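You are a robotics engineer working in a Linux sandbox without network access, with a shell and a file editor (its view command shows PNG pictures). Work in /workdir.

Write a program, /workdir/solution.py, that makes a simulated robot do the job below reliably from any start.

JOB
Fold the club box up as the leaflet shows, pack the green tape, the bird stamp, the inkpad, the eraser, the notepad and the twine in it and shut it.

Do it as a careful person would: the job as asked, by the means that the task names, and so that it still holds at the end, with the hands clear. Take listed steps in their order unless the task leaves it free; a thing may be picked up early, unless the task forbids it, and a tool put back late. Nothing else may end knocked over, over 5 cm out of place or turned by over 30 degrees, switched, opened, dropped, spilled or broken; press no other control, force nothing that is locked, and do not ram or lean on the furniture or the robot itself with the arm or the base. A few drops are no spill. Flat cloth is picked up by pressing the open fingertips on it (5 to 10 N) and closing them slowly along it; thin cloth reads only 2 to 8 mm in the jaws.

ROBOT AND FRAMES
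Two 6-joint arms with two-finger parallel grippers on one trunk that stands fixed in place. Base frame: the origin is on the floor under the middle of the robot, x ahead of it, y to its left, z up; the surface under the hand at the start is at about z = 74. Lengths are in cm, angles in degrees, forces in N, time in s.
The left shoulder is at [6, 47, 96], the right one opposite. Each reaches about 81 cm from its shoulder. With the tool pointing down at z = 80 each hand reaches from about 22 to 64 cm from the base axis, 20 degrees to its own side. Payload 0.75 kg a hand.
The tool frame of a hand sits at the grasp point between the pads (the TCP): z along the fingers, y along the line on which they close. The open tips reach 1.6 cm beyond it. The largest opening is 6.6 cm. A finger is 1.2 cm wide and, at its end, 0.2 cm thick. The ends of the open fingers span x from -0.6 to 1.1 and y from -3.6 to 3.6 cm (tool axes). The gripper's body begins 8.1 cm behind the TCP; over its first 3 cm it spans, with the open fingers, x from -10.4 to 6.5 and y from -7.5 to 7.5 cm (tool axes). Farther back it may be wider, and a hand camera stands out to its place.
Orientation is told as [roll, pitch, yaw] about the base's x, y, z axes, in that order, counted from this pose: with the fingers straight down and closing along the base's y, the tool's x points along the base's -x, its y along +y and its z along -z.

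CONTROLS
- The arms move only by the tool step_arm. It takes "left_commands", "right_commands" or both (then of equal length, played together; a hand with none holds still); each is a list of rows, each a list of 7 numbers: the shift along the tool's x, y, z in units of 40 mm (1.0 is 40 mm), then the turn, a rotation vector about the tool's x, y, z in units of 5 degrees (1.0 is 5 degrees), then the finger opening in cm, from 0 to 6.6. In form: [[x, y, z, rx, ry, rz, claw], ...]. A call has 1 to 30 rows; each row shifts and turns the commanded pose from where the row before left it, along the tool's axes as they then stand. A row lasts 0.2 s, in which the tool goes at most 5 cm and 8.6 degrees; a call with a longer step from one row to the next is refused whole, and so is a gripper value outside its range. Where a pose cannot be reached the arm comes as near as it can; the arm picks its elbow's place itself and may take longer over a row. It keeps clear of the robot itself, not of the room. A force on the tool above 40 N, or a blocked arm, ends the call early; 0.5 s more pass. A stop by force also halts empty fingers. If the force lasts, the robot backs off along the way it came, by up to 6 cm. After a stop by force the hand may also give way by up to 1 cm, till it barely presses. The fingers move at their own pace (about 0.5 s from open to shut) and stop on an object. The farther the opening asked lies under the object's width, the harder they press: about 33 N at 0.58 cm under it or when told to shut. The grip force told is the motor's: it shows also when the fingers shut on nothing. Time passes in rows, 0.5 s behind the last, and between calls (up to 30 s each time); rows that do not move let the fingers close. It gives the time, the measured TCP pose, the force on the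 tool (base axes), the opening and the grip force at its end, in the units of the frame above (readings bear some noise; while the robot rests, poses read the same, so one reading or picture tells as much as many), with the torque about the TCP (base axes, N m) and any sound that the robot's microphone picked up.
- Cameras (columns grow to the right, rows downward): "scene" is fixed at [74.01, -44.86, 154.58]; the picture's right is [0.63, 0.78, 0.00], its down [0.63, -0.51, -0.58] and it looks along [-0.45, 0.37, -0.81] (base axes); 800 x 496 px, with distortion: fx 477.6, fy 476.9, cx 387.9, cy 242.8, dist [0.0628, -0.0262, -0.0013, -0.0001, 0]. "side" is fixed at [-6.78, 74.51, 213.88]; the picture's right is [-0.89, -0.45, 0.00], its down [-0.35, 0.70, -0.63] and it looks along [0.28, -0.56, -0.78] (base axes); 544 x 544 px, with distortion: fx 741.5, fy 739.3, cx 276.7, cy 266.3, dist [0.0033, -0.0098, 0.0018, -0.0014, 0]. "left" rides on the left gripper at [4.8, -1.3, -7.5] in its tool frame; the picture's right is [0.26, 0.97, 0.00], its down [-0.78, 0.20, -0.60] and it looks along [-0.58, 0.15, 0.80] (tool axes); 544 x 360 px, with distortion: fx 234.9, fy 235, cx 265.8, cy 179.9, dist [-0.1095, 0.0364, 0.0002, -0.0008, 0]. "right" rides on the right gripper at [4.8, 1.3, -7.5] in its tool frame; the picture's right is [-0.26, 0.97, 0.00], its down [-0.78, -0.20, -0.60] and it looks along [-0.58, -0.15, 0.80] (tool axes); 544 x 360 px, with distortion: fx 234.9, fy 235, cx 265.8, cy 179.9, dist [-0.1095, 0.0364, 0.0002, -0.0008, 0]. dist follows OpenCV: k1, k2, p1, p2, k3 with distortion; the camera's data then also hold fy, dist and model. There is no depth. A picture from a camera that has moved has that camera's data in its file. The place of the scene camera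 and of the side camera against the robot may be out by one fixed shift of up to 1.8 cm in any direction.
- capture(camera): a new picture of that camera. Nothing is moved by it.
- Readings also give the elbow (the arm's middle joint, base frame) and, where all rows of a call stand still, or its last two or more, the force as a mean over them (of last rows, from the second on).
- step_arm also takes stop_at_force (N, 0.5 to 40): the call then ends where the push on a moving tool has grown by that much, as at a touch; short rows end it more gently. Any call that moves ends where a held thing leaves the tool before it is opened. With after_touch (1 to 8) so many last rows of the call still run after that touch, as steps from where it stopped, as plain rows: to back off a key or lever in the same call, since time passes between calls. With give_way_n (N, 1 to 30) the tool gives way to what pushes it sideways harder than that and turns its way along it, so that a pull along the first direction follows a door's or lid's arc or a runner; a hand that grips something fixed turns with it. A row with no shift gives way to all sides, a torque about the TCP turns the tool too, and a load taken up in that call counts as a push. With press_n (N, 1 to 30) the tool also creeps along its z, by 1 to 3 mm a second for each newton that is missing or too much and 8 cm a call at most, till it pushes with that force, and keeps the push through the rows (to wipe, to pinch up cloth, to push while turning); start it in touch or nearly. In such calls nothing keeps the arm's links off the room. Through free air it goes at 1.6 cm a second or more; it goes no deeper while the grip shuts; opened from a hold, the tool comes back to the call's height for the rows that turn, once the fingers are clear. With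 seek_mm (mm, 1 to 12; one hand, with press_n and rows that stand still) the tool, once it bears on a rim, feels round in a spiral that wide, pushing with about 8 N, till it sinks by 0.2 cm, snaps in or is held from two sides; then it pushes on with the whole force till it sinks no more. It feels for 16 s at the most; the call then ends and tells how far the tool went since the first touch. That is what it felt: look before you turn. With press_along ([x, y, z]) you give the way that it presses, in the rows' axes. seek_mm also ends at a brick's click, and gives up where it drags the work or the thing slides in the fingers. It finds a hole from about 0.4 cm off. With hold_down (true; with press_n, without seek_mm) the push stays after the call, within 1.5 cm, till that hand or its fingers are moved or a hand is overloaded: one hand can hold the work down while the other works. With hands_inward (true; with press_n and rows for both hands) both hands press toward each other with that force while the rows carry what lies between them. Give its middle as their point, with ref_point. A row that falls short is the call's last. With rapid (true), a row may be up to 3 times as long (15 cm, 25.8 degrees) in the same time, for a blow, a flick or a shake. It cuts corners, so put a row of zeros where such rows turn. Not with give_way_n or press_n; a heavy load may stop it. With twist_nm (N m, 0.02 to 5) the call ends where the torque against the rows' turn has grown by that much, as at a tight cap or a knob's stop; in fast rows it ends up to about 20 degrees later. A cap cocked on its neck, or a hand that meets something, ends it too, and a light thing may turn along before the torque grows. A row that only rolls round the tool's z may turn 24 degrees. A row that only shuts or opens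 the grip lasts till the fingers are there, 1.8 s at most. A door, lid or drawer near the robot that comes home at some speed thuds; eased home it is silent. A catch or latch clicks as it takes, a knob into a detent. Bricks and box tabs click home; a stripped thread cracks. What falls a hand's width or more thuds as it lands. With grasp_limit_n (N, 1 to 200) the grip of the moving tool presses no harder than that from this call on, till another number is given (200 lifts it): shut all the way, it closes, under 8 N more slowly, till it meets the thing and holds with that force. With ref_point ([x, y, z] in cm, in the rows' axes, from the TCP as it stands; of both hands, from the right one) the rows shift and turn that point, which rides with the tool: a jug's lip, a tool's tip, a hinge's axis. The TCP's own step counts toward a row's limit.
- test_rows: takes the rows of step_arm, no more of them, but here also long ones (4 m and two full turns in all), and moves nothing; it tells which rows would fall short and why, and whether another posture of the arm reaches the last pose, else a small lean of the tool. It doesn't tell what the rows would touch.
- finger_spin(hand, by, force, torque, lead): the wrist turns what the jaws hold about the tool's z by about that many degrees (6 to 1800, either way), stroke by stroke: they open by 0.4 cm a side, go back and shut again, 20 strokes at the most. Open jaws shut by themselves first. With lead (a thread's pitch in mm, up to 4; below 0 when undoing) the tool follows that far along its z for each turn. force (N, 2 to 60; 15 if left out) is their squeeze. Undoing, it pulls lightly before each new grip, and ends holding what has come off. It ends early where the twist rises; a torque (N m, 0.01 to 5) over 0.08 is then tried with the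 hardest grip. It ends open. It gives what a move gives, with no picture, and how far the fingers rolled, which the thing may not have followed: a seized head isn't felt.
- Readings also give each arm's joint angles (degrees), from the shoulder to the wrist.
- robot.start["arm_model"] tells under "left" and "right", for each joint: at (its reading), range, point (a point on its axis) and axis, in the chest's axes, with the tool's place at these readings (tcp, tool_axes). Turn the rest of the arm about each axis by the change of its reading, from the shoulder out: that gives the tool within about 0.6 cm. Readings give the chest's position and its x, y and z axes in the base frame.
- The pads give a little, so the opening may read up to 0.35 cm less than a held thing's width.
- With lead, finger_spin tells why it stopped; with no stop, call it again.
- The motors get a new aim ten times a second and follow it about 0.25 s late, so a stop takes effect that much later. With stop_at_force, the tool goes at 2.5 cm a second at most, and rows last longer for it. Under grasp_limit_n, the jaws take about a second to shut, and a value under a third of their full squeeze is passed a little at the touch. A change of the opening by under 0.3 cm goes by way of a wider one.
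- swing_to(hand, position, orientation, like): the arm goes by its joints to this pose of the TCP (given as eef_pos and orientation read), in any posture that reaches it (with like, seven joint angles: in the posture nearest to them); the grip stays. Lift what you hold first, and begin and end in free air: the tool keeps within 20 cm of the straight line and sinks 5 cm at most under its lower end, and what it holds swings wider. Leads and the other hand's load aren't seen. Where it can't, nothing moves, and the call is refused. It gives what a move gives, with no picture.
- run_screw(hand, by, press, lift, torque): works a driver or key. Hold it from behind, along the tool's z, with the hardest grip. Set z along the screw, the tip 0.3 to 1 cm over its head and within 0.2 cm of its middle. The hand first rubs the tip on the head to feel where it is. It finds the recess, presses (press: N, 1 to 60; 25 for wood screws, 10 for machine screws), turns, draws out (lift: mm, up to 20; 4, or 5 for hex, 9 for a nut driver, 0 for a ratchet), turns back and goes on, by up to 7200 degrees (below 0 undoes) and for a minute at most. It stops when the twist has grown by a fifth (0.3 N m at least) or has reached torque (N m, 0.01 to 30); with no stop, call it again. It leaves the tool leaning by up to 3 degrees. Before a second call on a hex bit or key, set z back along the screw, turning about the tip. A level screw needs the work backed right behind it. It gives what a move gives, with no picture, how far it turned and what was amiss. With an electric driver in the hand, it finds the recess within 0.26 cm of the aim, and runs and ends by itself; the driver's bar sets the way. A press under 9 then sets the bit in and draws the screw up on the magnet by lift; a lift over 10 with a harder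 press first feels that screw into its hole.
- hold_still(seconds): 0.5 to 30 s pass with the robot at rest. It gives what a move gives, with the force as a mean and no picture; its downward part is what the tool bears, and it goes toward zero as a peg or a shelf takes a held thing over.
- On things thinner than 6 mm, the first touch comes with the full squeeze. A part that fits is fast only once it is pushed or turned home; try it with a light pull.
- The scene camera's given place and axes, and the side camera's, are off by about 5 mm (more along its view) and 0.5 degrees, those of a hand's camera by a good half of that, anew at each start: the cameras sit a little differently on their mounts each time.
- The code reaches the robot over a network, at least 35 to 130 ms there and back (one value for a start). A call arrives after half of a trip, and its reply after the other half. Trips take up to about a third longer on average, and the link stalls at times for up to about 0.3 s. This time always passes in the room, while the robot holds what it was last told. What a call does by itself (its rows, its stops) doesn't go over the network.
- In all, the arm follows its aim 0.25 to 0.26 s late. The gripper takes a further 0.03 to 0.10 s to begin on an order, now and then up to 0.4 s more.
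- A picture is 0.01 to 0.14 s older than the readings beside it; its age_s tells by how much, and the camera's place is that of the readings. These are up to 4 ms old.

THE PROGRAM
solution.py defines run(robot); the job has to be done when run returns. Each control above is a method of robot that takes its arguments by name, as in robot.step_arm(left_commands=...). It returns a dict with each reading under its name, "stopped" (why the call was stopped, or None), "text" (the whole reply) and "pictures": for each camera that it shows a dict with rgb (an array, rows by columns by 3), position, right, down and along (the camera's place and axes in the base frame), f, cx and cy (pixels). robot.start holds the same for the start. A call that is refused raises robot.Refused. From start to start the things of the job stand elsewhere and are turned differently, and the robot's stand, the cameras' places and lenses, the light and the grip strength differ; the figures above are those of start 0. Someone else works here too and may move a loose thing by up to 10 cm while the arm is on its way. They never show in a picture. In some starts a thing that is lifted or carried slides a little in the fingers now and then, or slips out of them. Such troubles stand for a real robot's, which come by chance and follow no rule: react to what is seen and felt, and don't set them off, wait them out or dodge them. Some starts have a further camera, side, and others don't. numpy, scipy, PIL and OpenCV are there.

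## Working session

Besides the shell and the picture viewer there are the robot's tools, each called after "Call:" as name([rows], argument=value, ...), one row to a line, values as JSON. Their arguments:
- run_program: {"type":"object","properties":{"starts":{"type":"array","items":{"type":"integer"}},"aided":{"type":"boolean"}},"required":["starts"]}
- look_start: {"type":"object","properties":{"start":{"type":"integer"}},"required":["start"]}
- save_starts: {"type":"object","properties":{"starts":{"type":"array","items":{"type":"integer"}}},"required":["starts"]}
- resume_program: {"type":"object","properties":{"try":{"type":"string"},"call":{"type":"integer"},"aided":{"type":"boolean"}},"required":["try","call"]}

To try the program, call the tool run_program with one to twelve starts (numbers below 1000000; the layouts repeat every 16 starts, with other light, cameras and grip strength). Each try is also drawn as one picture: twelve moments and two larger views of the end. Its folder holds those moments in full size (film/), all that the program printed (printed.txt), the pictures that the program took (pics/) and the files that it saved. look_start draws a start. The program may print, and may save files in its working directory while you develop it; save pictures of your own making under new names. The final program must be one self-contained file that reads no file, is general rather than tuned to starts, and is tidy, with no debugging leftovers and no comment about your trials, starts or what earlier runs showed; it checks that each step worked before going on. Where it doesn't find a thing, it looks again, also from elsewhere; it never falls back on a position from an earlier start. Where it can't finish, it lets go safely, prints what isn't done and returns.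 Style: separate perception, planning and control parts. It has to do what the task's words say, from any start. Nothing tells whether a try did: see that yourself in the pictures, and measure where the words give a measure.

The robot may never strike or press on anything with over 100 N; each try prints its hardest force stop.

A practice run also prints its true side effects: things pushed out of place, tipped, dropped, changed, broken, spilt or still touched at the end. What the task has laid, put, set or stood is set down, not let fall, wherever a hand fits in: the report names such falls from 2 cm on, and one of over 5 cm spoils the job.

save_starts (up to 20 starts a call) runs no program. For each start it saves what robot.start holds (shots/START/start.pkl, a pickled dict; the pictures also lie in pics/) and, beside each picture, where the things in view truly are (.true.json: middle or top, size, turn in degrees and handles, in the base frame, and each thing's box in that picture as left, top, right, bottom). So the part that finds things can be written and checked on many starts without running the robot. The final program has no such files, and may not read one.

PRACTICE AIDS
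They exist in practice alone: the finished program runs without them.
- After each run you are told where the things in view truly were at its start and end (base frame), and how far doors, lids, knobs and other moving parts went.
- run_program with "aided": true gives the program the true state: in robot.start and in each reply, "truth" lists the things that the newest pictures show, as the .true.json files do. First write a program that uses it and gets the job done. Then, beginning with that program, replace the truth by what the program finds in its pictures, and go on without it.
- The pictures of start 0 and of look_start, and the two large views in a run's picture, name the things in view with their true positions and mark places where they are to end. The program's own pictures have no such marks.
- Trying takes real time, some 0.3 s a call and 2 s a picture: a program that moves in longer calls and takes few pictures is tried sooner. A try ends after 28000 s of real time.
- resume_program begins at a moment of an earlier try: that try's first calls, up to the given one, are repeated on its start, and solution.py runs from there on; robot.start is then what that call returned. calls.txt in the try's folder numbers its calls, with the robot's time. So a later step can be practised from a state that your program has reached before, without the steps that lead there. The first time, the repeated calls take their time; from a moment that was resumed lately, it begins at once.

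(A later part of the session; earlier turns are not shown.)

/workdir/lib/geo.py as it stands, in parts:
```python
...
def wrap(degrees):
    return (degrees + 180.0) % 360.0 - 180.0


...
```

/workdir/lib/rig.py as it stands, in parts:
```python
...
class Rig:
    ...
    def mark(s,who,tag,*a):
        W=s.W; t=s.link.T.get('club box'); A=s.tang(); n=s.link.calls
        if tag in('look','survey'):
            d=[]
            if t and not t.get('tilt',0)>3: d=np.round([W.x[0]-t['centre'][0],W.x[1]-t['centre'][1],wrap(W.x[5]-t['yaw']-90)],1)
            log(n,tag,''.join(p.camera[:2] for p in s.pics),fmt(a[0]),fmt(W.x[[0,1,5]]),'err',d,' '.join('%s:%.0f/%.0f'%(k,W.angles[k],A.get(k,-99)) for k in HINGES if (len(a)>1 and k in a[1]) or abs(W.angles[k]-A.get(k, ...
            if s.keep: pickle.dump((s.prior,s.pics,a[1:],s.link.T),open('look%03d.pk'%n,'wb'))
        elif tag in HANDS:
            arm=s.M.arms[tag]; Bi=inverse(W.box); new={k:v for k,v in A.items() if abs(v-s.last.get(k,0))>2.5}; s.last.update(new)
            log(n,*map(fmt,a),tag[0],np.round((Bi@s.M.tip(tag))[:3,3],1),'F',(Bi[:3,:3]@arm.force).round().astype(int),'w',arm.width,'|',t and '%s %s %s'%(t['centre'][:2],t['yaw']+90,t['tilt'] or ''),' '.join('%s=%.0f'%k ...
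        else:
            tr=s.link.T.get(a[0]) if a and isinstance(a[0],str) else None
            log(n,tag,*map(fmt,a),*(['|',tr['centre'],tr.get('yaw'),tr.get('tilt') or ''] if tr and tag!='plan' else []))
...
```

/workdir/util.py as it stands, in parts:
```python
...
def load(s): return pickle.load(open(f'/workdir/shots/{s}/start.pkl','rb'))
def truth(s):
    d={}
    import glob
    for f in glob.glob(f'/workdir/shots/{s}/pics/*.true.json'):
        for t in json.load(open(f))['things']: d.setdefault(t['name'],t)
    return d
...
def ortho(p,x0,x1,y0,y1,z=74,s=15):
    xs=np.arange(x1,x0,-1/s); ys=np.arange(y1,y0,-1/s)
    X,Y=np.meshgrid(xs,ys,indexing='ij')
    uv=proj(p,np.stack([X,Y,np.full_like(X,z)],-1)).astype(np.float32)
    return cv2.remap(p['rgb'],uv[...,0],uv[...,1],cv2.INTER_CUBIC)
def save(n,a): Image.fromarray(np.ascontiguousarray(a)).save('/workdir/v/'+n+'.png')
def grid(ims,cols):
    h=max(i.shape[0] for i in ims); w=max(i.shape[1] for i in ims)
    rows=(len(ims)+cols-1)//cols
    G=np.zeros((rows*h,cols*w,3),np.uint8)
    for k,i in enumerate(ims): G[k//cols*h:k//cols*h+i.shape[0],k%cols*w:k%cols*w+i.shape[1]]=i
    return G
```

```bash
cd /workdir; cat lib/things.py lib/geo.py lib/kin.py
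```

```text
from scipy.ndimage import distance_transform_edt
from world import *

# ---------------------------------------------------------------------------------------------
# Perception: the things to pack, and what stands on the table
# ---------------------------------------------------------------------------------------------


def ring(grid, inner, outer):
    """A mask of the cells between two radii."""
    n = int(outer / grid.cell)
    radius = grid.cell * np.hypot(*np.mgrid[-n:n + 1, -n:n + 1])
    return ((radius >= inner) & (radius <= outer)).astype(np.uint8)


def ring_mean(image, grid, inner, outer):
    mask = ring(grid, inner, outer)
    return cv2.filter2D(image, -1, mask / np.float32(mask.sum()), borderType=cv2.BORDER_REPLICATE)


def bare_wood(picture):
    return (np.abs(picture.warm + 0.05 * picture.glare) < 0.09) & (np.abs(picture.cool) < 0.13) & (picture.light > np.log(30))


def bare_card(picture):
    return (picture.pink > 0) & (picture.cool < 0.6) & (picture.warm < 0.3) & (picture.light > np.log(30))


COLOURS = {
    "green": lambda p: ramp(-p.warm - 0.7 * np.abs(p.cool), 0.05, 0.12) * (1 - p.glare),
    "blue": lambda p: ramp(p.cool, 0.5, 0.65) * ramp(-p.warm, 0.2, 0.3),
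    "yellow": lambda p: ramp(-p.cool - p.warm, 0.1, 0.22) * ramp(-p.cool, -0.03, 0.05) * ramp(-np.abs(p.warm + 0.11), -0.16, -0.1),
    "purple": lambda p: ramp(p.cool, 0.45, 0.62) * ramp(p.warm, -0.12, -0.02),
    "wood": lambda p: ramp(-np.abs(p.warm + 0.1 * p.glare), -0.22, -0.14) * ramp(-np.abs(p.cool), -0.3, -0.2),
}


class Thing:
    """A thing to pack. Its top has a colour between two radii, or else is wooden with a dark mark."""

    def __init__(self, name, size, is_round, colour, radii):
        self.name, self.size, self.is_round, self.colour, self.radii = name, vec(*size), is_round, colour, radii
        self.radius = self.size[0] / 2 if is_round else np.hypot(*size[:2]) / 2
        self.place = self.yaw = None

    def likeness(self, picture, camera_pose, grid):
        """For each cell how much it looks like this thing's middle, and how clear the view of it is."""
        def above(image, fill=0.0):
            return picture.from_above(camera_pose, image, grid, self.size[2], fill)
        colour, (inner, outer) = above(COLOURS[self.colour](picture)), self.radii
        if self.colour == "wood":
            light = above(picture.light) - 5
            mean, square = (ring_mean(image, grid, outer + 0.3, outer + 0.6) for image in (light, light ** 2))
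            rim = mean - 1.5 * np.sqrt(np.maximum(square - mean ** 2, 0))
            score = ramp(rim - ring_mean(light, grid, inner, outer), 0.0, 0.2) * ring_mean(colour, grid, outer + 0.3, outer + 0.7) ** 2
        else:
            score = ring_mean(colour, grid, inner, outer) - 2 * ring_mean(colour, grid, self.radius + 0.9, self.radius + 1.6)
            score -= ring_mean(colour, grid, 0, inner - 0.4) if inner else 0
        clear = ring_mean(above(bare_wood(picture) | bare_card(picture)), grid, self.radius + 0.6, self.radius + 1.6)
        return np.maximum(score, 0), ramp(clear, 0.3, 0.7) * (1 - 0.8 * ring_mean(above(picture.glare), grid, 0, 1.5))

    def outline(self, count=40):
        """Points round the top, and the outward normals there."""
        if self.is_round:
            normals = np.array([turn(Z, a)[:2, 0] for a in np.linspace(0, 360, count, endpoint=False)])
            return normals * self.radius, normals
        normals = np.repeat([(1, 0), (0, 1), (-1, 0), (0, -1)], count // 4, 0)
        along = np.tile(np.linspace(-0.85, 0.85, count // 4), 4)[:, None] * normals[:, ::-1]
        return (normals + along) * self.size[:2] / 2, normals

    def surface(self):
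        """Points on its sides and top; while its turn is unknown, on the cylinder that holds it."""
        rim = self.outline(32)[0] @ turn(Z, self.yaw or 0)[:2, :2].T
        if self.yaw is None:
            rim *= self.radius / np.linalg.norm(rim, axis=1)[:, None]
        layers = ((1, 0.15), (1, 0.45), (1, 0.75), (1, 1), (0.7, 1), (0.35, 1))
        return np.vstack([np.c_[self.place + size * rim, np.full(len(rim), TABLE + level * self.size[2])] for size, level in layers])

    def fit_outline(self, picture, camera_pose, near):
        """The place and turn, close to near, at which the top's outline lies best on edges, and the share that does."""
        grid, reach = Grid(near - 4.5, near + 4.5, 0.05), 16
        views = [cv2.GaussianBlur(picture.from_above(camera_pose, image, grid, self.size[2]), (0, 0), 1.2)
                 for image in (picture.light, picture.warm, picture.cool)]
        slopes = np.array([np.gradient(view, grid.cell) for view in views])
        likeness = self.likeness(picture, camera_pose, grid)[0]
        i, j = grid.index(near)
        window = np.s_[i - reach:i + reach + 1, j - reach:j + reach + 1]
        points, normals = self.outline()
        fits = []
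        for yaw in [0] if self.is_round else np.arange(0, 180, 2.0):
            R = turn(Z, yaw)[:2, :2]
            share = 0.0
            for (a, b), normal in zip(np.round(points @ R.T / grid.cell).astype(int), normals @ R.T):
                part = slopes[:, :, i + a - reach:i + a + reach + 1, j + b - reach:j + b + reach + 1]
                across, along = (np.linalg.norm(part[:, 0] * n[0] + part[:, 1] * n[1], axis=0) for n in (normal, (-normal[1], normal[0])))
                share = share + np.tanh(np.maximum(across - along, 0) / 0.7) / len(points)
            score = share + 0.5 * likeness[window]
            cell = np.unravel_index(np.argmax(score), score.shape)
            fits.append((score[cell], grid.xy[window][cell], yaw, share[cell]))
        return max(fits, key=lambda fit: fit[0])[1:]


def make_things():
    return [Thing("green tape", (3.6, 3.6, 1.8), True, "green", (1.35, 1.8)),
            Thing("bird stamp", (3.6, 2.8, 2.0), False, "wood", (0.38, 0.72)),
            Thing("inkpad", (3.3, 3.3, 1.9), False, "purple", (0, 1.6)),
            Thing("eraser", (4.2, 2.2, 1.6), False, "blue", (0, 1.0)),
            Thing("notepad", (4.0, 4.0, 1.6), False, "yellow", (0, 1.9)),
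            Thing("twine", (3.2, 3.2, 2.0), True, "wood", (0, 0.24))]


SEARCH_GRID = Grid((12, -62), (76, 46), 0.16)


def search_thing(world, thing, pictures, grid=SEARCH_GRID):
    """How much each cell looks like the thing's place over all pictures, and how well it is seen."""
    votes, weights = 0.0, 0.4
    for picture in pictures:
        score, clear = thing.likeness(picture, world.camera_pose(picture), grid)
        slack = 0.4 if picture.camera in HANDS else 0.7
        weight = clear * (1.0 if picture.camera in HANDS else 0.5)
        votes, weights = votes + weight * cv2.dilate(score, ring(grid, 0, slack)) ** 2, weights + weight
    return np.sqrt(cv2.GaussianBlur(votes / weights, (0, 0), 0.3 / grid.cell)), weights


def footprint(frames, grid=TABLE_GRID):
    """The cells over which the box lies."""
    cells = np.zeros(grid.shape, np.uint8)
    for name, frame in frames.items():
        cv2.fillPoly(cells, [np.stack(grid.index(apply(frame, OUTLINES[name]))[::-1], 1).astype(np.int32)], 1)
    return cells > 0


def distance_to(cells, grid=TABLE_GRID):
    return distance_transform_edt(~cells) * grid.cell


def height_map(world, pictures):
    """How high something may stand on each cell: a view of bare table shows the way to it to be empty."""
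    views = [(p, world.camera_pose(p), cv2.erode(bare_wood(p) * p.lit, np.ones((5, 5), np.uint8))) for p in pictures]
    heights = np.full(TABLE_GRID.shape, 40.0, np.float32)
    for height in (30, 24, 20, 16, 13, 10, 8, 6, 4.5, 3, 2, 1, 0):
        heights[sum(p.from_above(camera_pose, image, TABLE_GRID, height) for p, camera_pose, image in views) > 0.9] = height
    heights[distance_to(footprint(world.frames())) < 1.6] = 0
    return cv2.medianBlur(heights, 3)
import numpy as np
import cv2
from scipy.spatial.transform import Rotation as Rot

# ---------------------------------------------------------------------------------------------
# Geometry
# ---------------------------------------------------------------------------------------------
HOOK = [None]


def MARK(*a):
    if HOOK[0]: HOOK[0](*a)


X, Y, Z = np.eye(3)
TOOL_DOWN = np.diag([-1.0, 1.0, -1.0])


def vec(*values):
    return np.array(values, float)


def unit(v):
    return v / np.linalg.norm(v)


def turn(axis, degrees):
    """Rotation matrix about an axis."""
    return cv2.Rodrigues(unit(np.asarray(axis, float)) * np.radians(degrees))[0]


def from_rotvec(degrees):
    return cv2.Rodrigues(np.radians(np.asarray(degrees, float)))[0]


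def to_rotvec(R):
    return Rot.from_matrix(R).as_rotvec(degrees=True)


def pose(p=(0, 0, 0), R=None):
    T = np.eye(4)
    T[:3, 3] = p
    if R is not None:
        T[:3, :3] = R
    return T


def inverse(T):
    return pose(-T[:3, :3].T @ T[:3, 3], T[:3, :3].T)


def apply(T, points):
    return np.asarray(points, float) @ T[:3, :3].T + T[:3, 3]


def about(point, axis, degrees):
    """Rigid turn about a line."""
    R = turn(axis, degrees)
    return pose(point - R @ point, R)


def blend(A, B, t):
    R = A[:3, :3] @ from_rotvec(t * to_rotvec(A[:3, :3].T @ B[:3, :3]))
    return pose((1 - t) * A[:3, 3] + t * B[:3, 3], R)


def gap(A, B):
    """Distance and angle between two poses."""
    return (np.linalg.norm(A[:3, 3] - B[:3, 3]),
            np.linalg.norm(to_rotvec(A[:3, :3].T @ B[:3, :3])))


def wrap(degrees):
    return (degrees + 180.0) % 360.0 - 180.0


def tool_pose(reading, hand):
    R = Rot.from_euler("xyz", reading[hand + "_orientation"], degrees=True).as_matrix()
    return pose(reading[hand + "_eef_pos"], R @ TOOL_DOWN)
from geo import *


class Kinematics:
    """Forward and inverse kinematics of one arm, from the robot's own arm model."""
    MOVING = [0, 1, 3, 4, 5, 6]

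    def __init__(self, model, chest):
        keep = self.MOVING
        self.at = np.array(model["at"])[keep]
        self.limits = np.array(model["range"])[keep]
        self.points = np.array(model["point"])[keep] + chest
        self.axes = np.array([unit(vec(*model["axis"][i])) for i in keep])
        u, _, vt = np.linalg.svd(np.array(model["tool_axes"]).T)
        self.tool = pose(np.array(model["tcp"]) + chest, u @ vt)
        self.shoulder = self.points[1]

    def forward(self, q):
        """The tool's pose, and the point and axis of each joint."""
        T, points, axes = np.eye(4), [], []
        for point, axis, angle in zip(self.points, self.axes, q - self.at):
            points.append(apply(T, point))
            axes.append(T[:3, :3] @ axis)
            T = T @ about(point, axis, angle)
        return T @ self.tool, np.array(points), np.array(axes)

    def jacobian(self, q):
        """Shift (cm) and turn (degrees) of the tool per degree of each joint."""
        T, points, axes = self.forward(q)
        return T, np.vstack([np.radians(np.cross(axes, T[:3, 3] - points)).T, axes.T])

    def solve(self, target, q):
        """Joint angles for a pose, starting from q; None if it is out of reach."""
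        q = np.array(q, float)
        weight = vec(1, 1, 1, 0.3, 0.3, 0.3)
        for _ in range(40):
            T, J = self.jacobian(q)
            error = weight * np.r_[target[:3, 3] - T[:3, 3], to_rotvec(target[:3, :3] @ T[:3, :3].T)]
            if np.linalg.norm(error) < 0.01:
                return q
            J = weight[:, None] * J
            step = J.T @ np.linalg.solve(J @ J.T + 1e-4 * np.eye(6), error)
            q = np.clip(q + step * min(1.0, 20.0 / np.abs(step).max()), *self.limits.T)
        return None
```

```bash
cd /workdir; cat util.py; cat show.py; cat t28.py; ls shots data; tail -5 runs/051_start1/log.txt; cat lib/vision.py | head -120
```

```text
import numpy as np, cv2, pickle, json
from PIL import Image
def load(s): return pickle.load(open(f'/workdir/shots/{s}/start.pkl','rb'))
def truth(s):
    d={}
    import glob
    for f in glob.glob(f'/workdir/shots/{s}/pics/*.true.json'):
        for t in json.load(open(f))['things']: d.setdefault(t['name'],t)
    return d
def proj(p,P):
    P=np.asarray(P,float); d=P-np.asarray(p['position'])
    x=d@np.asarray(p['right']); y=d@np.asarray(p['down']); z=d@np.asarray(p['along'])
    x=x/z;y=y/z; k1,k2,p1,p2,k3=p['dist']; r2=x*x+y*y; k=1+k1*r2+k2*r2*r2+k3*r2**3
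    xd=x*k+2*p1*x*y+p2*(r2+2*x*x); yd=y*k+p1*(r2+2*y*y)+2*p2*x*y
    return np.stack([p['f']*xd+p['cx'],p['fy']*yd+p['cy']],-1)
def ortho(p,x0,x1,y0,y1,z=74,s=15):
    xs=np.arange(x1,x0,-1/s); ys=np.arange(y1,y0,-1/s)
    X,Y=np.meshgrid(xs,ys,indexing='ij')
    uv=proj(p,np.stack([X,Y,np.full_like(X,z)],-1)).astype(np.float32)
    return cv2.remap(p['rgb'],uv[...,0],uv[...,1],cv2.INTER_CUBIC)
def save(n,a): Image.fromarray(np.ascontiguousarray(a)).save('/workdir/v/'+n+'.png')
def grid(ims,cols):
    h=max(i.shape[0] for i in ims); w=max(i.shape[1] for i in ims)
    rows=(len(ims)+cols-1)//cols
    G=np.zeros((rows*h,cols*w,3),np.uint8)
    for k,i in enumerate(ims): G[k//cols*h:k//cols*h+i.shape[0],k%cols*w:k%cols*w+i.shape[1]]=i
    return G
import sys,glob
from util import *
# show.py rundir cols scale pattern...
d=sys.argv[1]; cols=int(sys.argv[2]); k=float(sys.argv[3]); ims=[]
for pat in sys.argv[4:]:
    crop=None
    if '@' in pat: pat,c=pat.split('@'); crop=list(map(int,c.split(',')))
    for f in sorted(glob.glob('runs/%s/%s'%(d,pat))):
        a=np.array(Image.open(f).convert('RGB'))
        if crop: a=a[crop[1]:crop[3],crop[0]:crop[2]]
        elif 'left' in f or 'right' in f: a=a[::-1,::-1]
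        s=k*544/a.shape[1]; a=cv2.resize(np.ascontiguousarray(a),None,fx=s,fy=s,interpolation=cv2.INTER_AREA if s<1 else cv2.INTER_CUBIC)
        cv2.putText(a,f.split('/')[-1][:-4],(4,14),0,.5,(0,255,255),1); ims.append(a)
save('a',grid(ims,cols))
import sys; sys.path[:0]=['lib']
from util import *
from dev import *
from plan import *
import glob
ims=[]
for f in sorted(glob.glob('data/survey29.pk')):
    W,pics,close,T=pickle.load(open(f,'rb')); t0=time.time(); things=make_things()
    for t in things: t.place=vec(*T[t.name]['centre'][:2]); t.yaw=T[t.name]['yaw']
    things[4].place=vec(33.5,1.6); H=height_map(W,pics); P=Planner(W,things,H); zone=P.work_zone()
    im=np.uint8(np.dstack([np.sqrt(H/40)*255,(zone==0)*120,(P.open_table==0)*120])); k=4; im=cv2.resize(im,None,fx=k,fy=k,interpolation=0)
    px=lambda p:(int((p[1]+72)*2*k),int((p[0]-4)*2*k))
    for t in things: cv2.circle(im,px(t.place),int(t.radius*2*k),(255,255,255),2)
    out=[]
    for t in P.in_the_way():
        P.set_obstacles(t); tr=P.to_parking(t,zone)
        if tr is None: out.append(t.name+' NONE'); continue
        way=P.carry_way(t,tr); cv2.polylines(im,[np.array([px(w[:2,3]) for w in way])],False,(255,255,0),2)
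        out.append('%s %s h%.0f l%d ->%s h%.0f lift %.1f'%(t.name[:5],tr.grasp.hand[0],tr.grasp.heading,tr.grasp.lean,tr.place,tr.heading,way[0][2,3]-74.7))
        t.yaw+=tr.heading-tr.grasp.heading; t.place=tr.place; cv2.circle(im,px(t.place),int(t.radius*2*k),(0,255,255),2)
    print(f[11:-3],'%.0fs'%(time.time()-t0),P.fold_pose[0,3],P.middle,' | '.join(out))
    ims.append(cv2.resize(np.ascontiguousarray(im[::-1,::-1]),None,fx=.45,fy=.45,interpolation=cv2.INTER_AREA))
save('a',grid(ims,3))
data:
survey16.pk
survey17.pk
survey23.pk
survey24.pk
survey26.pk
survey29.pk

shots:
0
1
10
11
12
13
14
15
16
17
18
19
2
20
21
22
23
24
25
26
27
28
29
3
30
31
33
4
40
42
5
58
6
7
8
9
200 look lerisc 0.91 [36.7 -5.8 -7.5] err [0.5 0.1 0.5] 
204 look lerisc 0.94 [36.8 -5.8 -7.5] err [0.6 0.1 0.5] 
217 slid r [ 3.4 -5.8  0.2] F [-11 -12  20] w 0.0 | [36.1, -5.7] -7.0  
221 look lerisc 0.93 [36.7 -5.7 -6.2] err [ 0.6  0.2 -0.2] 
ERR [('run', 69), ('run', 5), ('run', 56), ('lay_out', 73), ('bring_to_place', 70)] plan.Trouble: the box could not be slid to where it is folded
from scipy.ndimage import gaussian_filter1d, map_coordinates
from scipy.optimize import least_squares
from card import *

# ---------------------------------------------------------------------------------------------
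# Perception: pictures
# ---------------------------------------------------------------------------------------------
TABLE = 74.0
TIP = pose((0.6, 0.0, 1.6))       # the middle of the fingertips in the robot's tool frame


def ramp(values, low, high):
    return np.clip((values - low) / (high - low), 0, 1)


class Grid:
    """Square cells over a part of the table; rows run along x and columns along y."""

    def __init__(self, low, high, cell):
        self.low, self.cell = vec(*low), cell
        self.xy = np.stack(np.meshgrid(*(np.arange(a, b, cell) for a, b in zip(low, high)), indexing="ij"), -1)
        self.shape = self.xy.shape[:2]

    def index(self, points):
        cells = np.round((np.asarray(points)[..., :2] - self.low) / self.cell).astype(int)
        return tuple(np.moveaxis(np.clip(cells, 0, np.array(self.shape) - 1), -1, 0))

    def best(self, score):
        """The place and the value of the highest cell."""
        cell = np.unravel_index(np.argmax(score), self.shape)
        return self.xy[cell], float(score[cell])


TABLE_GRID = Grid((4, -72), (90, 62), 0.5)


class Picture:
    """One camera picture with its lens, its stated pose and its colour measures."""

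    def __init__(self, camera, data):
        self.camera = camera
        self.rgb = np.asarray(data["rgb"])
        self.height, self.width = self.rgb.shape[:2]
        self.f = vec(data["f"], data.get("fy", data["f"]))
        self.centre = vec(data["cx"], data["cy"])
        self.dist = np.array(data.get("dist", np.zeros(5)), float)
        u, _, vt = np.linalg.svd(np.stack([data["right"], data["down"], data["along"]], 1))
        self.stated = pose(data["position"], u @ vt)
        self._measure_colours()

    def _measure_colours(self):
        """Colours against the table's wood. pink is above zero on card, also where it is overexposed."""
        smooth = cv2.GaussianBlur(self.rgb.astype(np.float32), (0, 0), 0.6)
        red, green, blue = np.moveaxis(np.log(smooth + 6), 2, 0)
        warm, cool = red - green, blue - green
        wood = (red > np.log(70)) & (cool < -0.22) & (warm > 0.03) & (warm < 0.45) & (smooth[..., 0] < 245)
        wood_warm, wood_cool = (np.median(warm[wood]), np.median(cool[wood])) if wood.mean() > 0.01 else (0.2, -0.5)
        self.warm, self.cool = warm - wood_warm, cool - wood_cool
        self.glare = ramp(smooth[..., 0], 236, 252)
        glaring = 0.7 * (cool - (wood_cool + 0.27) - ramp(smooth[..., 1], 236, 254) * (-0.05 - wood_cool - 0.27))
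        self.pink = (1 - self.glare) * (self.warm + 0.45 * self.cool - 0.125) + self.glare * glaring
        self.light = (red + green + blue) / 3
        self.lit = (red > np.percentile(red, 90) + np.log(0.33)).astype(np.float32)

    def project(self, camera_pose, points):
        """Pixels of world points; NaN for those behind the camera or far outside its view."""
        local = apply(inverse(camera_pose), points)
        depth = np.where(local[..., 2] > 0.3, local[..., 2], np.nan)
        x, y = local[..., 0] / depth, local[..., 1] / depth
        r2 = x * x + y * y
        r2 = np.where(r2 < 1.6 * ((self.width ** 2 + self.height ** 2) / 4 / self.f[0] ** 2), r2, np.nan)
        k1, k2, p1, p2, k3 = self.dist
        k = 1 + r2 * (k1 + r2 * (k2 + r2 * k3))
        bent = np.stack([x * k + 2 * p1 * x * y + p2 * (r2 + 2 * x * x),
                         y * k + p1 * (r2 + 2 * y * y) + 2 * p2 * x * y], -1)
        return bent * self.f + self.centre

    def from_above(self, camera_pose, image, grid, height, fill=0.0):
        """An image of this picture, laid out on the level plane at a height above the table."""
        pixels = self.project(camera_pose, np.dstack([grid.xy, np.full(grid.shape, TABLE + height)]))
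        return cv2.remap(image.astype(np.float32), np.nan_to_num(pixels, nan=-9.0).astype(np.float32), None,
                         cv2.INTER_LINEAR, borderValue=(fill,) * 3)

    def holds(self, pixels, margin=3):
        return ((pixels[..., 0] >= margin) & (pixels[..., 0] < self.width - margin)
                & (pixels[..., 1] >= margin) & (pixels[..., 1] < self.height - margin))

    @staticmethod
    def sample(image, pixels):
        pixels = np.nan_to_num(pixels, nan=-1.0)
        return map_coordinates(image, [pixels[..., 1], pixels[..., 0]], order=1, mode="nearest")

    def normals(self, camera_pose, points, along, outward):
        """Pixels of edge points and the unit normals of the edges in the picture."""
        pixels = self.project(camera_pose, points)
        t = self.project(camera_pose, points + 0.02 * along) - pixels
        n = np.stack([t[:, 1], -t[:, 0]], 1)
        n /= np.linalg.norm(n, axis=1)[:, None] + 1e-12
        side = ((self.project(camera_pose, points + 0.02 * outward) - pixels) * n).sum(1)
        return pixels, n * np.where(side < 0, -1, 1)[:, None]


def finger_edges(opening):
    """Points, directions and outward sides of the fingertips' edges, in the tip frame."""
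    rows = []
    for s in (1, -1):
        y = s * opening / 2
        rows += [((x, y, 0), X, (0, -s, 1)) for x in np.linspace(-0.28, 0.29, 5)]
        far, near = vec(-0.356, s * 0.097, -1), vec(0.203, s * 0.426, -1)
        for t in np.linspace(0.3, 3, 8):
            rows.append((vec(-0.47, y, 0) + t * far, far, (-1, -0.5 * s, 0)))
            rows.append((vec(0.48, y + s * 0.32, 0) + t * near, near, (1, 0.2 * s, 0)))
    return [np.array(column, float) for column in zip(*rows)]


def mount_shift(picture, mount, opening):
    """How far a hand's camera sits from its stated place, from where it sees its own fingers."""
    points, along, outward = finger_edges(opening)
    shift = np.zeros(3)
    for reach in (16, 8, 4, 3):
```

```bash
cd /workdir; cut -c1-200 runs/051_start3/log.txt | head -90; nproc; ps aux | grep -c python
```

```text
3 survey leri True [ 44.1 -16.4 -29.5] err [-0.6  0.4 -0.5] 
8 survey leriscsi True [ 44.1 -16.5 -29.5] err [-0.6  0.3 -0.5] 
11 survey leri True [ 44.2 -16.6 -29.3] err [-0.5  0.2 -0.3] 
14 survey leri True [ 44.1 -16.7 -29.4] err [-0.6  0.1 -0.4] 
14 search tape [41.4 14.8] 0.84 | [41.9, 14.7, 74.9] -13.0 
14 search stamp [ 30.7 -34.3] 0.92 | [31.2, -34.5, 75.0] 81.0 
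14 search inkpad [ 52.  -44.6] 0.84 | [53.2, -45.5, 74.9] -59.0 
14 search eraser [58.9  7. ] 0.91 | [59.7, 6.8, 74.8] 67.0 
14 search notepad [40.6  6.5] 0.92 | [41.5, 6.4, 74.8] 36.0 
14 search twine [ 29.  -39.6] 0.93 | [29.4, -39.8, 75.0] -89.0 
CK s0 16 t=42 wall 78 cpu 26
16 plan eraser l h-30 l34 w2.2 o4.6 -> [29. 26.] h-102 
19 locate eraser [58.9  7. ] 66 0.98 0.90 | [59.7, 6.8, 74.8] 67.0 
19 plan eraser l h-24 l34 w4.2 o6.6 -> [29. 27.] h-101 
23 gripped eraser 4.10 | [59.8, 6.8, 74.8] 67.0 
26 down eraser 4.12 | [29.6, 26.5, 74.8] -11.0 
30 locate eraser [29.3 26.8] 170 0.96 0.89 | [29.6, 26.5, 74.8] -11.0 
30 plan tape l h60 l12 w3.6 o6.0 -> [33. 20.] h15 
34 locate tape [41.4 14.5] 0 0.75 0.99 | [41.9, 14.7, 74.9] -13.0 
34 plan tape l h60 l12 w3.6 o6.0 -> [33. 20.] h15 
39 gripped tape 0.00 | [49.4, 12.0, 74.9] -11.0 
43 locate tape [48.9 11.8] 0 0.61 0.99 | [49.4, 12.0, 74.9] -11.0 
43 plan tape l h-30 l12 w3.6 o6.0 -> [57. 22.] h-26 
47 locate tape [48.9 12.1] 0 0.73 0.98 | [49.4, 12.0, 74.9] -11.0 
47 plan tape l h-30 l12 w3.6 o6.0 -> [57. 22.] h-26 
50 gripped tape 3.50 | [49.6, 12.1, 75.0] -11.0 
54 down tape 3.50 | [57.5, 21.9, 75.1] -7.0 1
58 locate tape [56.9 22. ] 0 0.74 0.98 | [57.4, 21.9, 74.9] -7.0 
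58 plan notepad l h-45 l12 w4.0 o6.4 -> [33. 20.] h15 
62 locate notepad [41.1  6.5] 36 0.98 0.98 | [41.5, 6.4, 74.8] 36.0 
62 plan notepad l h-54 l12 w4.0 o6.4 -> [33. 20.] h15 
67 gripped notepad 3.91 | [41.5, 6.5, 74.8] 36.0 
72 down notepad 3.91 | [33.9, 20.0, 74.8] 105.0 
76 locate notepad [33.5 20. ] 104 0.98 0.98 | [33.9, 20.0, 74.8] 105.0 
81 look risc 0.88 [ 44.3 -16.7 -29.3] err [-0.4  0.1 -0.3] 
88 slid r [-8.3  7.1  0.4] F [  4 -11  15] w 0.0 | [39.1, -6.1] -30.0  
92 look lerisc 0.86 [ 37.1  -3.9 -30. ] err [-0.4  0.2  0. ] 
96 look lerisc 0.89 [ 37.  -4. -30.] err [-0.5  0.1 -0. ] 
109 slid r [ 5.9 -4.9  0.2] F [-11 -14  20] w 0.0 | [37.9, -4.2] -28.0  
113 look lerisc 0.93 [ 37.5  -4.3 -27.4] err [-0.5  0.1 -0.4] 
117 look lerisc 0.88 [ 37.5  -4.3 -27.4] err [-0.5  0.1 -0.4] 
130 slid r [ 5.5 -5.   0.3] F [-8 -8 10] w 0.0 | [38.0, -4.3] -26.0  
134 look lerisc 0.93 [ 37.5  -4.2 -26. ] err [-0.4  0.1 -0. ] 
138 look lerisc 0.90 [ 37.5  -4.2 -26.1] err [-0.4  0.1 -0.1] 
151 slid r [ 5.3 -5.2  0.3] F [-10 -10  16] w 0.0 | [38.0, -4.2] -25.0  
155 look lerisc 0.88 [ 37.6  -4.2 -24.5] err [-0.4  0.1 -0.5] 
159 look lerisc 0.89 [ 37.6  -4.2 -24.5] err [-0.4  0.1 -0.5] 
172 slid r [ 4.9 -5.5  0.2] F [-10  -9  17] w 0.0 | [38.1, -4.2] -23.0  
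176 look lerisc 0.93 [ 37.9  -4.4 -23.2] err [-0.4  0.1 -0.2] 
180 look lerisc 0.89 [ 37.9  -4.5 -23.3] err [-0.4  0.  -0.3] 
192 slid r [ 4.5 -5.6  0.3] F [-11 -10  15] w 0.0 | [38.2, -4.5] -22.0  
196 look lerisc 0.88 [ 37.8  -4.5 -21.7] err [-0.4  0.1  0.3] 
200 look lerisc 0.89 [ 37.8  -4.5 -21.7] err [-0.4  0.1  0.3] 
213 slid r [ 4.4 -5.7  0.3] F [-10 -10  14] w 0.0 | [38.2, -4.7] -20.0  
217 look lerisc 0.86 [ 37.8  -4.9 -20.1] err [-0.4  0.  -0.1] 
221 look lerisc 0.88 [ 37.9  -4.9 -20. ] err [-0.3  0.  -0. ] 
234 slid r [ 4.3 -5.6  0.2] F [-10 -11  18] w 0.0 | [38.1, -4.8] -18.0  
238 look lerisc 0.86 [ 37.8  -5.1 -18.2] err [-0.4  0.1 -0.2] 
ERR [('run', 69), ('run', 5), ('run', 56), ('lay_out', 73), ('bring_to_place', 70)] plan.Trouble: the box could not be slid to where it is folded
2
2
```

```bash
cd /workdir; cat > t31.py <<'E'
import sys; sys.path[:0]=['lib']
from util import *
from card import *
ims=[]
have={}
import os
for s in sorted(map(int,os.listdir('shots'))): have.setdefault(s%16,s)
for L in range(16):
    s=have[L]; st=load(s); T=truth(s)
    p=st['pictures']['scene']; k=4
    im=ortho(p,8,84,-62,50,s=k).copy()
    px=lambda q:(int((50-q[1])*k),int((84-q[0])*k))
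    b=T['club box']
    for n,t in T.items():
        if n in('green tape','bird stamp','inkpad','eraser','notepad','twine'): cv2.circle(im,px(t['centre']),8,(0,255,255),1)
    cv2.putText(im,'%d: %.0f,%.0f,%.0f'%(L,*b['centre'][:2],wrap(b['yaw']+90)),(3,14),0,.5,(255,255,0),1)
    ims.append(im)
    print(L,b['centre'][:2],wrap(b['yaw']+90),[(n[:5],t['centre'][:2]) for n,t in T.items() if not n.startswith('club')])
save('a',grid(ims,4))
E
python t31.py | cut -c1-330
```

```text
0 [39.0, -12.1] 6.0 [('green', [31.0, 9.5]), ('bird ', [36.7, -41.3]), ('inkpa', [48.3, -32.4]), ('erase', [43.7, 7.7]), ('notep', [51.2, 19.7]), ('twine', [48.1, -43.7])]
1 [39.4, -15.0] -16.0 [('green', [27.2, 18.0]), ('bird ', [42.1, -39.7]), ('inkpa', [56.8, -36.7]), ('erase', [53.7, -2.2]), ('notep', [39.2, 13.6]), ('twine', [50.1, -42.9])]
2 [36.7, -8.5] -14.0 [('green', [36.2, 25.2]), ('bird ', [63.0, -23.0]), ('inkpa', [41.0, -43.4]), ('erase', [43.9, 12.5]), ('notep', [31.8, 16.0]), ('twine', [27.1, -26.2])]
3 [44.7, -16.8] -29.0 [('green', [41.9, 14.7]), ('bird ', [31.2, -34.5]), ('inkpa', [53.2, -45.5]), ('erase', [59.7, 6.8]), ('notep', [41.5, 6.4]), ('twine', [29.4, -39.8]), ('purpl', [39.9, 21.3])]
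4 [29.5, -12.4] -9.0 [('green', [29.9, 8.8]), ('bird ', [29.4, -32.3]), ('inkpa', [52.6, -30.8]), ('erase', [40.7, 10.2]), ('notep', [22.9, 12.9]), ('twine', [38.2, -41.2])]
5 [34.8, -8.9] -7.0 [('green', [51.4, 9.8]), ('bird ', [48.2, -32.4]), ('inkpa', [33.7, -33.4]), ('erase', [32.4, 21.2]), ('notep', [61.3, 8.1]), ('twine', [30.8, -27.5])]
6 [33.8, -8.8] -10.0 [('green', [31.6, 19.2]), ('bird ', [35.7, -38.3]), ('inkpa', [32.4, -29.3]), ('erase', [26.4, 11.6]), ('notep', [41.0, 9.9]), ('twine', [46.5, -35.0])]
7 [38.6, -14.7] 4.0 [('green', [46.0, 13.3]), ('bird ', [40.9, -43.0]), ('inkpa', [27.1, -32.6]), ('erase', [48.3, 3.7]), ('notep', [35.8, 17.1]), ('twine', [44.3, -35.2])]
8 [30.3, -8.1] -23.0 [('green', [32.2, 14.7]), ('bird ', [51.4, -30.9]), ('inkpa', [41.9, -32.1]), ('erase', [56.0, 7.7]), ('notep', [34.7, 21.4]), ('twine', [28.9, -33.6])]
9 [29.3, -9.8] -14.0 [('green', [37.7, 23.4]), ('bird ', [36.2, -33.6]), ('inkpa', [30.1, -40.5]), ('erase', [57.2, -1.6]), ('notep', [34.7, 15.6]), ('twine', [29.6, -28.4])]
10 [44.5, -6.2] -140.0 [('green', [40.5, 20.7]), ('bird ', [45.4, -25.8]), ('inkpa', [57.2, -20.9]), ('erase', [24.7, 9.4]), ('notep', [34.1, 11.4]), ('twine', [55.6, -28.8])]
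11 [41.8, -12.3] -34.0 [('green', [41.2, 9.9]), ('bird ', [47.0, -35.9]), ('inkpa', [37.0, -28.1]), ('erase', [62.0, 12.9]), ('notep', [58.1, 2.2]), ('twine', [66.9, -30.3])]
12 [40.3, -14.8] 4.0 [('green', [52.5, 4.3]), ('bird ', [43.3, -37.0]), ('inkpa', [57.7, -32.8]), ('erase', [37.3, 5.9]), ('notep', [59.6, 5.4]), ('twine', [49.7, -35.8])]
13 [34.6, -20.7] -8.0 [('green', [35.8, 11.4]), ('bird ', [30.3, -48.1]), ('inkpa', [34.9, -41.4]), ('erase', [54.3, -4.2]), ('notep', [33.5, 1.6]), ('twine', [54.5, -41.4]), ('purpl', [29.9, 21.3])]
14 [36.7, -11.8] 0.0 [('green', [52.3, 8.0]), ('bird ', [28.2, -38.6]), ('inkpa', [28.0, -31.6]), ('erase', [39.3, 8.6]), ('notep', [29.5, 6.4]), ('twine', [47.7, -39.8])]
15 [39.6, -6.5] 18.0 [('green', [31.3, 13.5]), ('bird ', [47.2, -26.2]), ('inkpa', [38.6, -30.4]), ('erase', [54.4, 15.6]), ('notep', [44.3, 12.9]), ('twine', [31.6, -35.8])]
```

View /workdir/v/a.png

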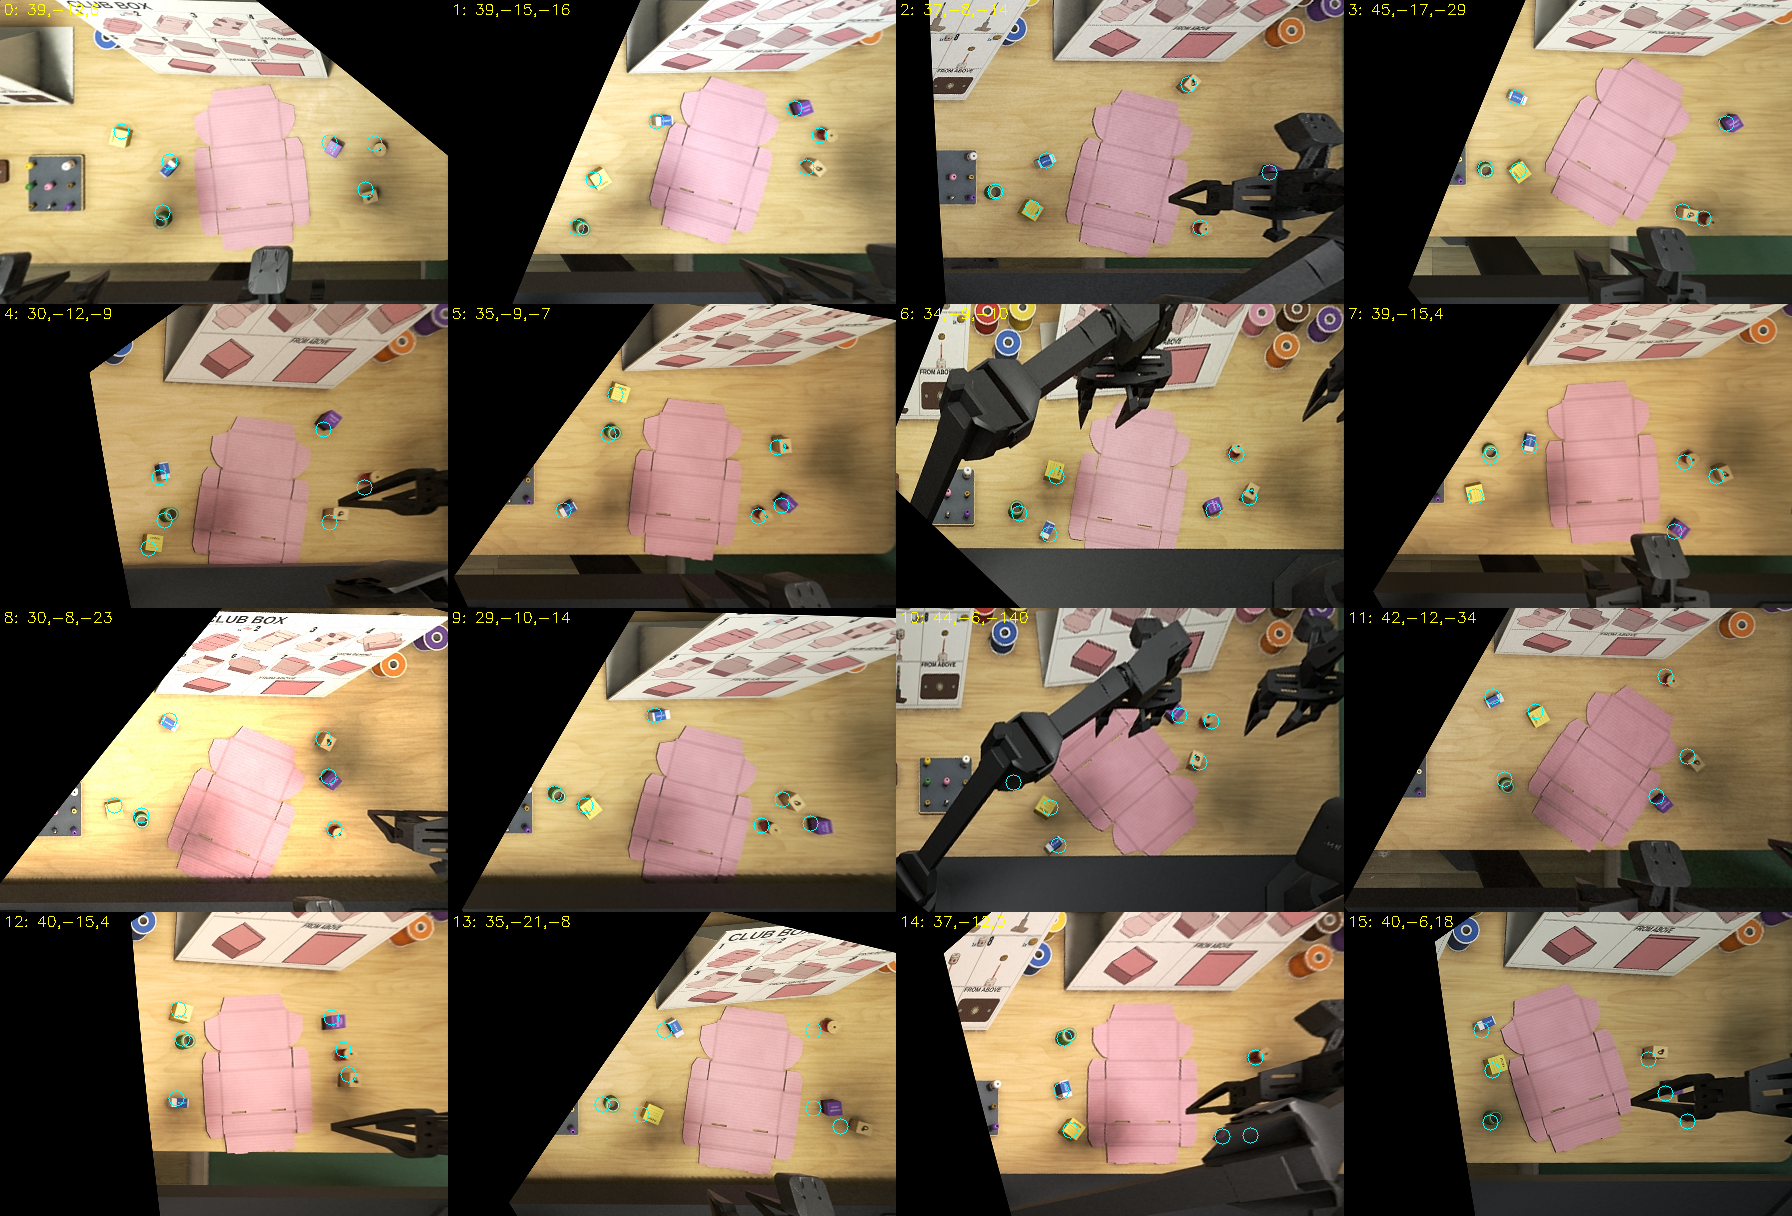

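```bash
cd /workdir; for d in runs/050_* runs/051_*; do echo $d $(stat -c '%y' $d/s0.ck | cut -c12-19) $(stat -c '%y' $d/log.txt| cut -c12-19) $(grep CK $d/log.txt | head -1) $(tail -2 $d/log.txt | head -1 | cut -c1-10); done; ls -la --time-style=full-iso runs/051_start3/ | awk '{print $7,$9}' | cut -c1-8,19- | sort | awk 'NR%4==0' | head -12; sed -n 1,12p runs/051_start3/calls.txt | cut -c1-150; sed -n 120,202p lib/vision.py; free -g
```

```text
runs/050_start1 04:48:18 04:53:40 CK s0 16 t=32 220 look r
runs/050_start5 04:48:21 04:51:56 CK s0 16 t=33 151 look r
runs/051_start1 04:59:52 05:05:58 CK s0 16 t=40 wall 81 cpu 26 221 look l
runs/051_start10 04:59:54 05:05:09 CK s0 16 t=42 wall 80 cpu 26 STOP 16
runs/051_start13 04:59:47 11:02:34 CK s0 16 t=40 wall 75 cpu 25 2171 look
runs/051_start3 04:59:54 05:06:24 CK s0 16 t=42 wall 78 cpu 26 238 look l
04:58:34 ..
04:58:58 look011.pk
05:02:17 look081.pk
05:03:23 look117.pk
05:04:31 look159.pk
05:05:28 look200.pk
05:06:24 look238.pk
1 5.1 s step_arm
2 5.2 s capture
3 5.4 s capture
4 8.7 s step_arm
5 8.8 s capture
6 9.0 s capture
7 9.1 s capture
8 9.3 s capture
9 12.3 s step_arm
10 12.4 s capture
11 12.5 s capture
12 15.0 s step_arm
    for reach in (16, 8, 4, 3):
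        pixels, n = picture.normals(pose(shift) @ mount, points, along, outward)
        s = np.arange(-reach - 2, reach + 2.01, 0.25)
        profile = np.exp(picture.sample(picture.light, pixels[:, None] + s[:, None] * n[:, None]))
        slope = 4 * gaussian_filter1d(profile, 2, order=1, axis=1)
        found = pixels + s[slope.argmax(1)][:, None] * n
        good = slope.max(1) > 6

        def misfit(x):
            return np.r_[((picture.project(pose(x) @ mount, points) - found) * n).sum(1) * good, x / 0.6]
        shift = least_squares(misfit, shift, loss="cauchy", f_scale=reach / 6).x
    return shift, float(np.mean(good & (np.abs(misfit(shift)[:len(good)]) < 1)))


def first_hits(frames, origin, points):
    """The nearest panel on each ray from origin through a point, and its distance in ray lengths."""
    best, nearest = np.full(len(points), -1), np.full(len(points), np.inf)
    for index, name in enumerate(NAMES):
        back = inverse(frames[name])
        o = apply(back, origin)
        d = apply(back, points) - o
        t = (CARD / 2 - o[2]) / np.where(np.abs(d[:, 2]) > 1e-9, d[:, 2], 1e-9)
        spot = o[:2] + t[:, None] * d[:, :2]
        outline = OUTLINES[name]
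        near = np.flatnonzero((t > 0) & (t < nearest) & (spot >= outline[:, :2].min(0)).all(1)
                              & (spot <= outline[:, :2].max(0)).all(1))
        hit = near[inside(outline, spot[near])]
        if index == 0:
            for slot in SLOTS:
                hit = hit[~inside(np.array(slot), spot[hit])]
        best[hit], nearest[hit] = index, t[hit]
    return best, nearest


class Edges:
    """The edges of the box that a camera sees, as sample points with their picture normals."""

    def __init__(self, picture, camera_pose, frames, subset=None):
        index = np.arange(len(EDGE_PANEL)) if subset is None else subset
        panel, beyond = EDGE_PANEL[index], EDGE_BEYOND[index]
        T = np.array([frames[name] for name in NAMES])
        points = np.einsum("nij,nj->ni", T[panel, :3, :3], EDGE_POINT[index]) + T[panel, :3, 3]
        outward = np.einsum("nij,nj->ni", T[panel, :3, :3], EDGE_NORMAL[index])
        face = T[panel, :3, 2]
        along = np.cross(outward, face)
        origin = camera_pose[:3, 3]
        distance = np.linalg.norm(points - origin, axis=1)
        ray = (points - origin) / distance[:, None]
        facing = -(ray * face).sum(1)
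        across = np.cross(along, ray)
        across *= (np.sign((across * outward).sum(1)) / (np.linalg.norm(across, axis=1) + 1e-9))[:, None]
        probe = across * np.maximum(2.0 * distance / picture.f[0], 0.1)[:, None]
        hits, depths = first_hits(frames, origin, np.vstack([points - probe, points + probe]))
        inner, outer = np.split(hits, 2)
        behind = (np.split(depths, 2)[1] - 1) * distance
        fold = np.abs((face * T[outer, :3, 2]).sum(1)) < 0.95
        self.silhouette = outer < 0
        seen = (inner == panel) & (np.abs(facing) > 0.08) & (
            self.silhouette | ((outer == beyond) & fold) | ((outer != beyond) & (behind > 0.4)))
        points = points + face * (np.sign(facing) * CARD / 2)[:, None]
        points += outward * np.where((beyond >= 0) & (outer != beyond), CARD / 2, 0.0)[:, None]
        pixels, normals = picture.normals(camera_pose, points, along, across)
        seen &= picture.holds(pixels) & np.isfinite(normals).all(1)
        self.index, self.panel, self.points = index[seen], panel[seen], points[seen]
        self.pixels, self.normals, self.silhouette = pixels[seen], normals[seen], self.silhouette[seen]
        self.gradient = np.stack([((picture.project(camera_pose, self.points + 0.01 * axis) - self.pixels)
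                                   * self.normals).sum(1) / 0.01 for axis in np.eye(3)], 1)
        self.gradient = np.nan_to_num(self.gradient)

    def strengths(self, picture, offsets):
        """How much each place along each normal looks like that edge, and whether it can be seen."""
        s = np.r_[offsets[0] - 0.5 * np.arange(8, 0, -1), offsets, offsets[-1] + 0.5 * np.arange(1, 9)]
        places = self.pixels[:, None] + s[:, None] * self.normals[:, None]
        pink, light, lit = (picture.sample(image, places) for image in (picture.pink, picture.light, picture.lit))
        clear = (lit > 0.5) & picture.holds(places, 1)
        inner, middle, outer = np.s_[:, 3:-13], np.s_[:, 8:-8], np.s_[:, 13:-3]
        card_inside, card_outside = pink[inner] > 0, pink[outer] > 0
        colour_step = -2 * gaussian_filter1d(pink, 1.5, order=1, axis=1)[middle] / 0.035
        light_step = np.abs(2 * gaussian_filter1d(light, 1.5, order=1, axis=1))[middle] / 0.02
        strength = np.where(self.silhouette[:, None], colour_step * (card_inside & ~card_outside),
                            light_step * (card_inside & card_outside))
        visible = clear[inner] & clear[outer]
        return strength * visible, visible
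               total        used        free      shared  buff/cache   available
Mem:               3           0           3           0           0           3
Swap:              0           0           0
```

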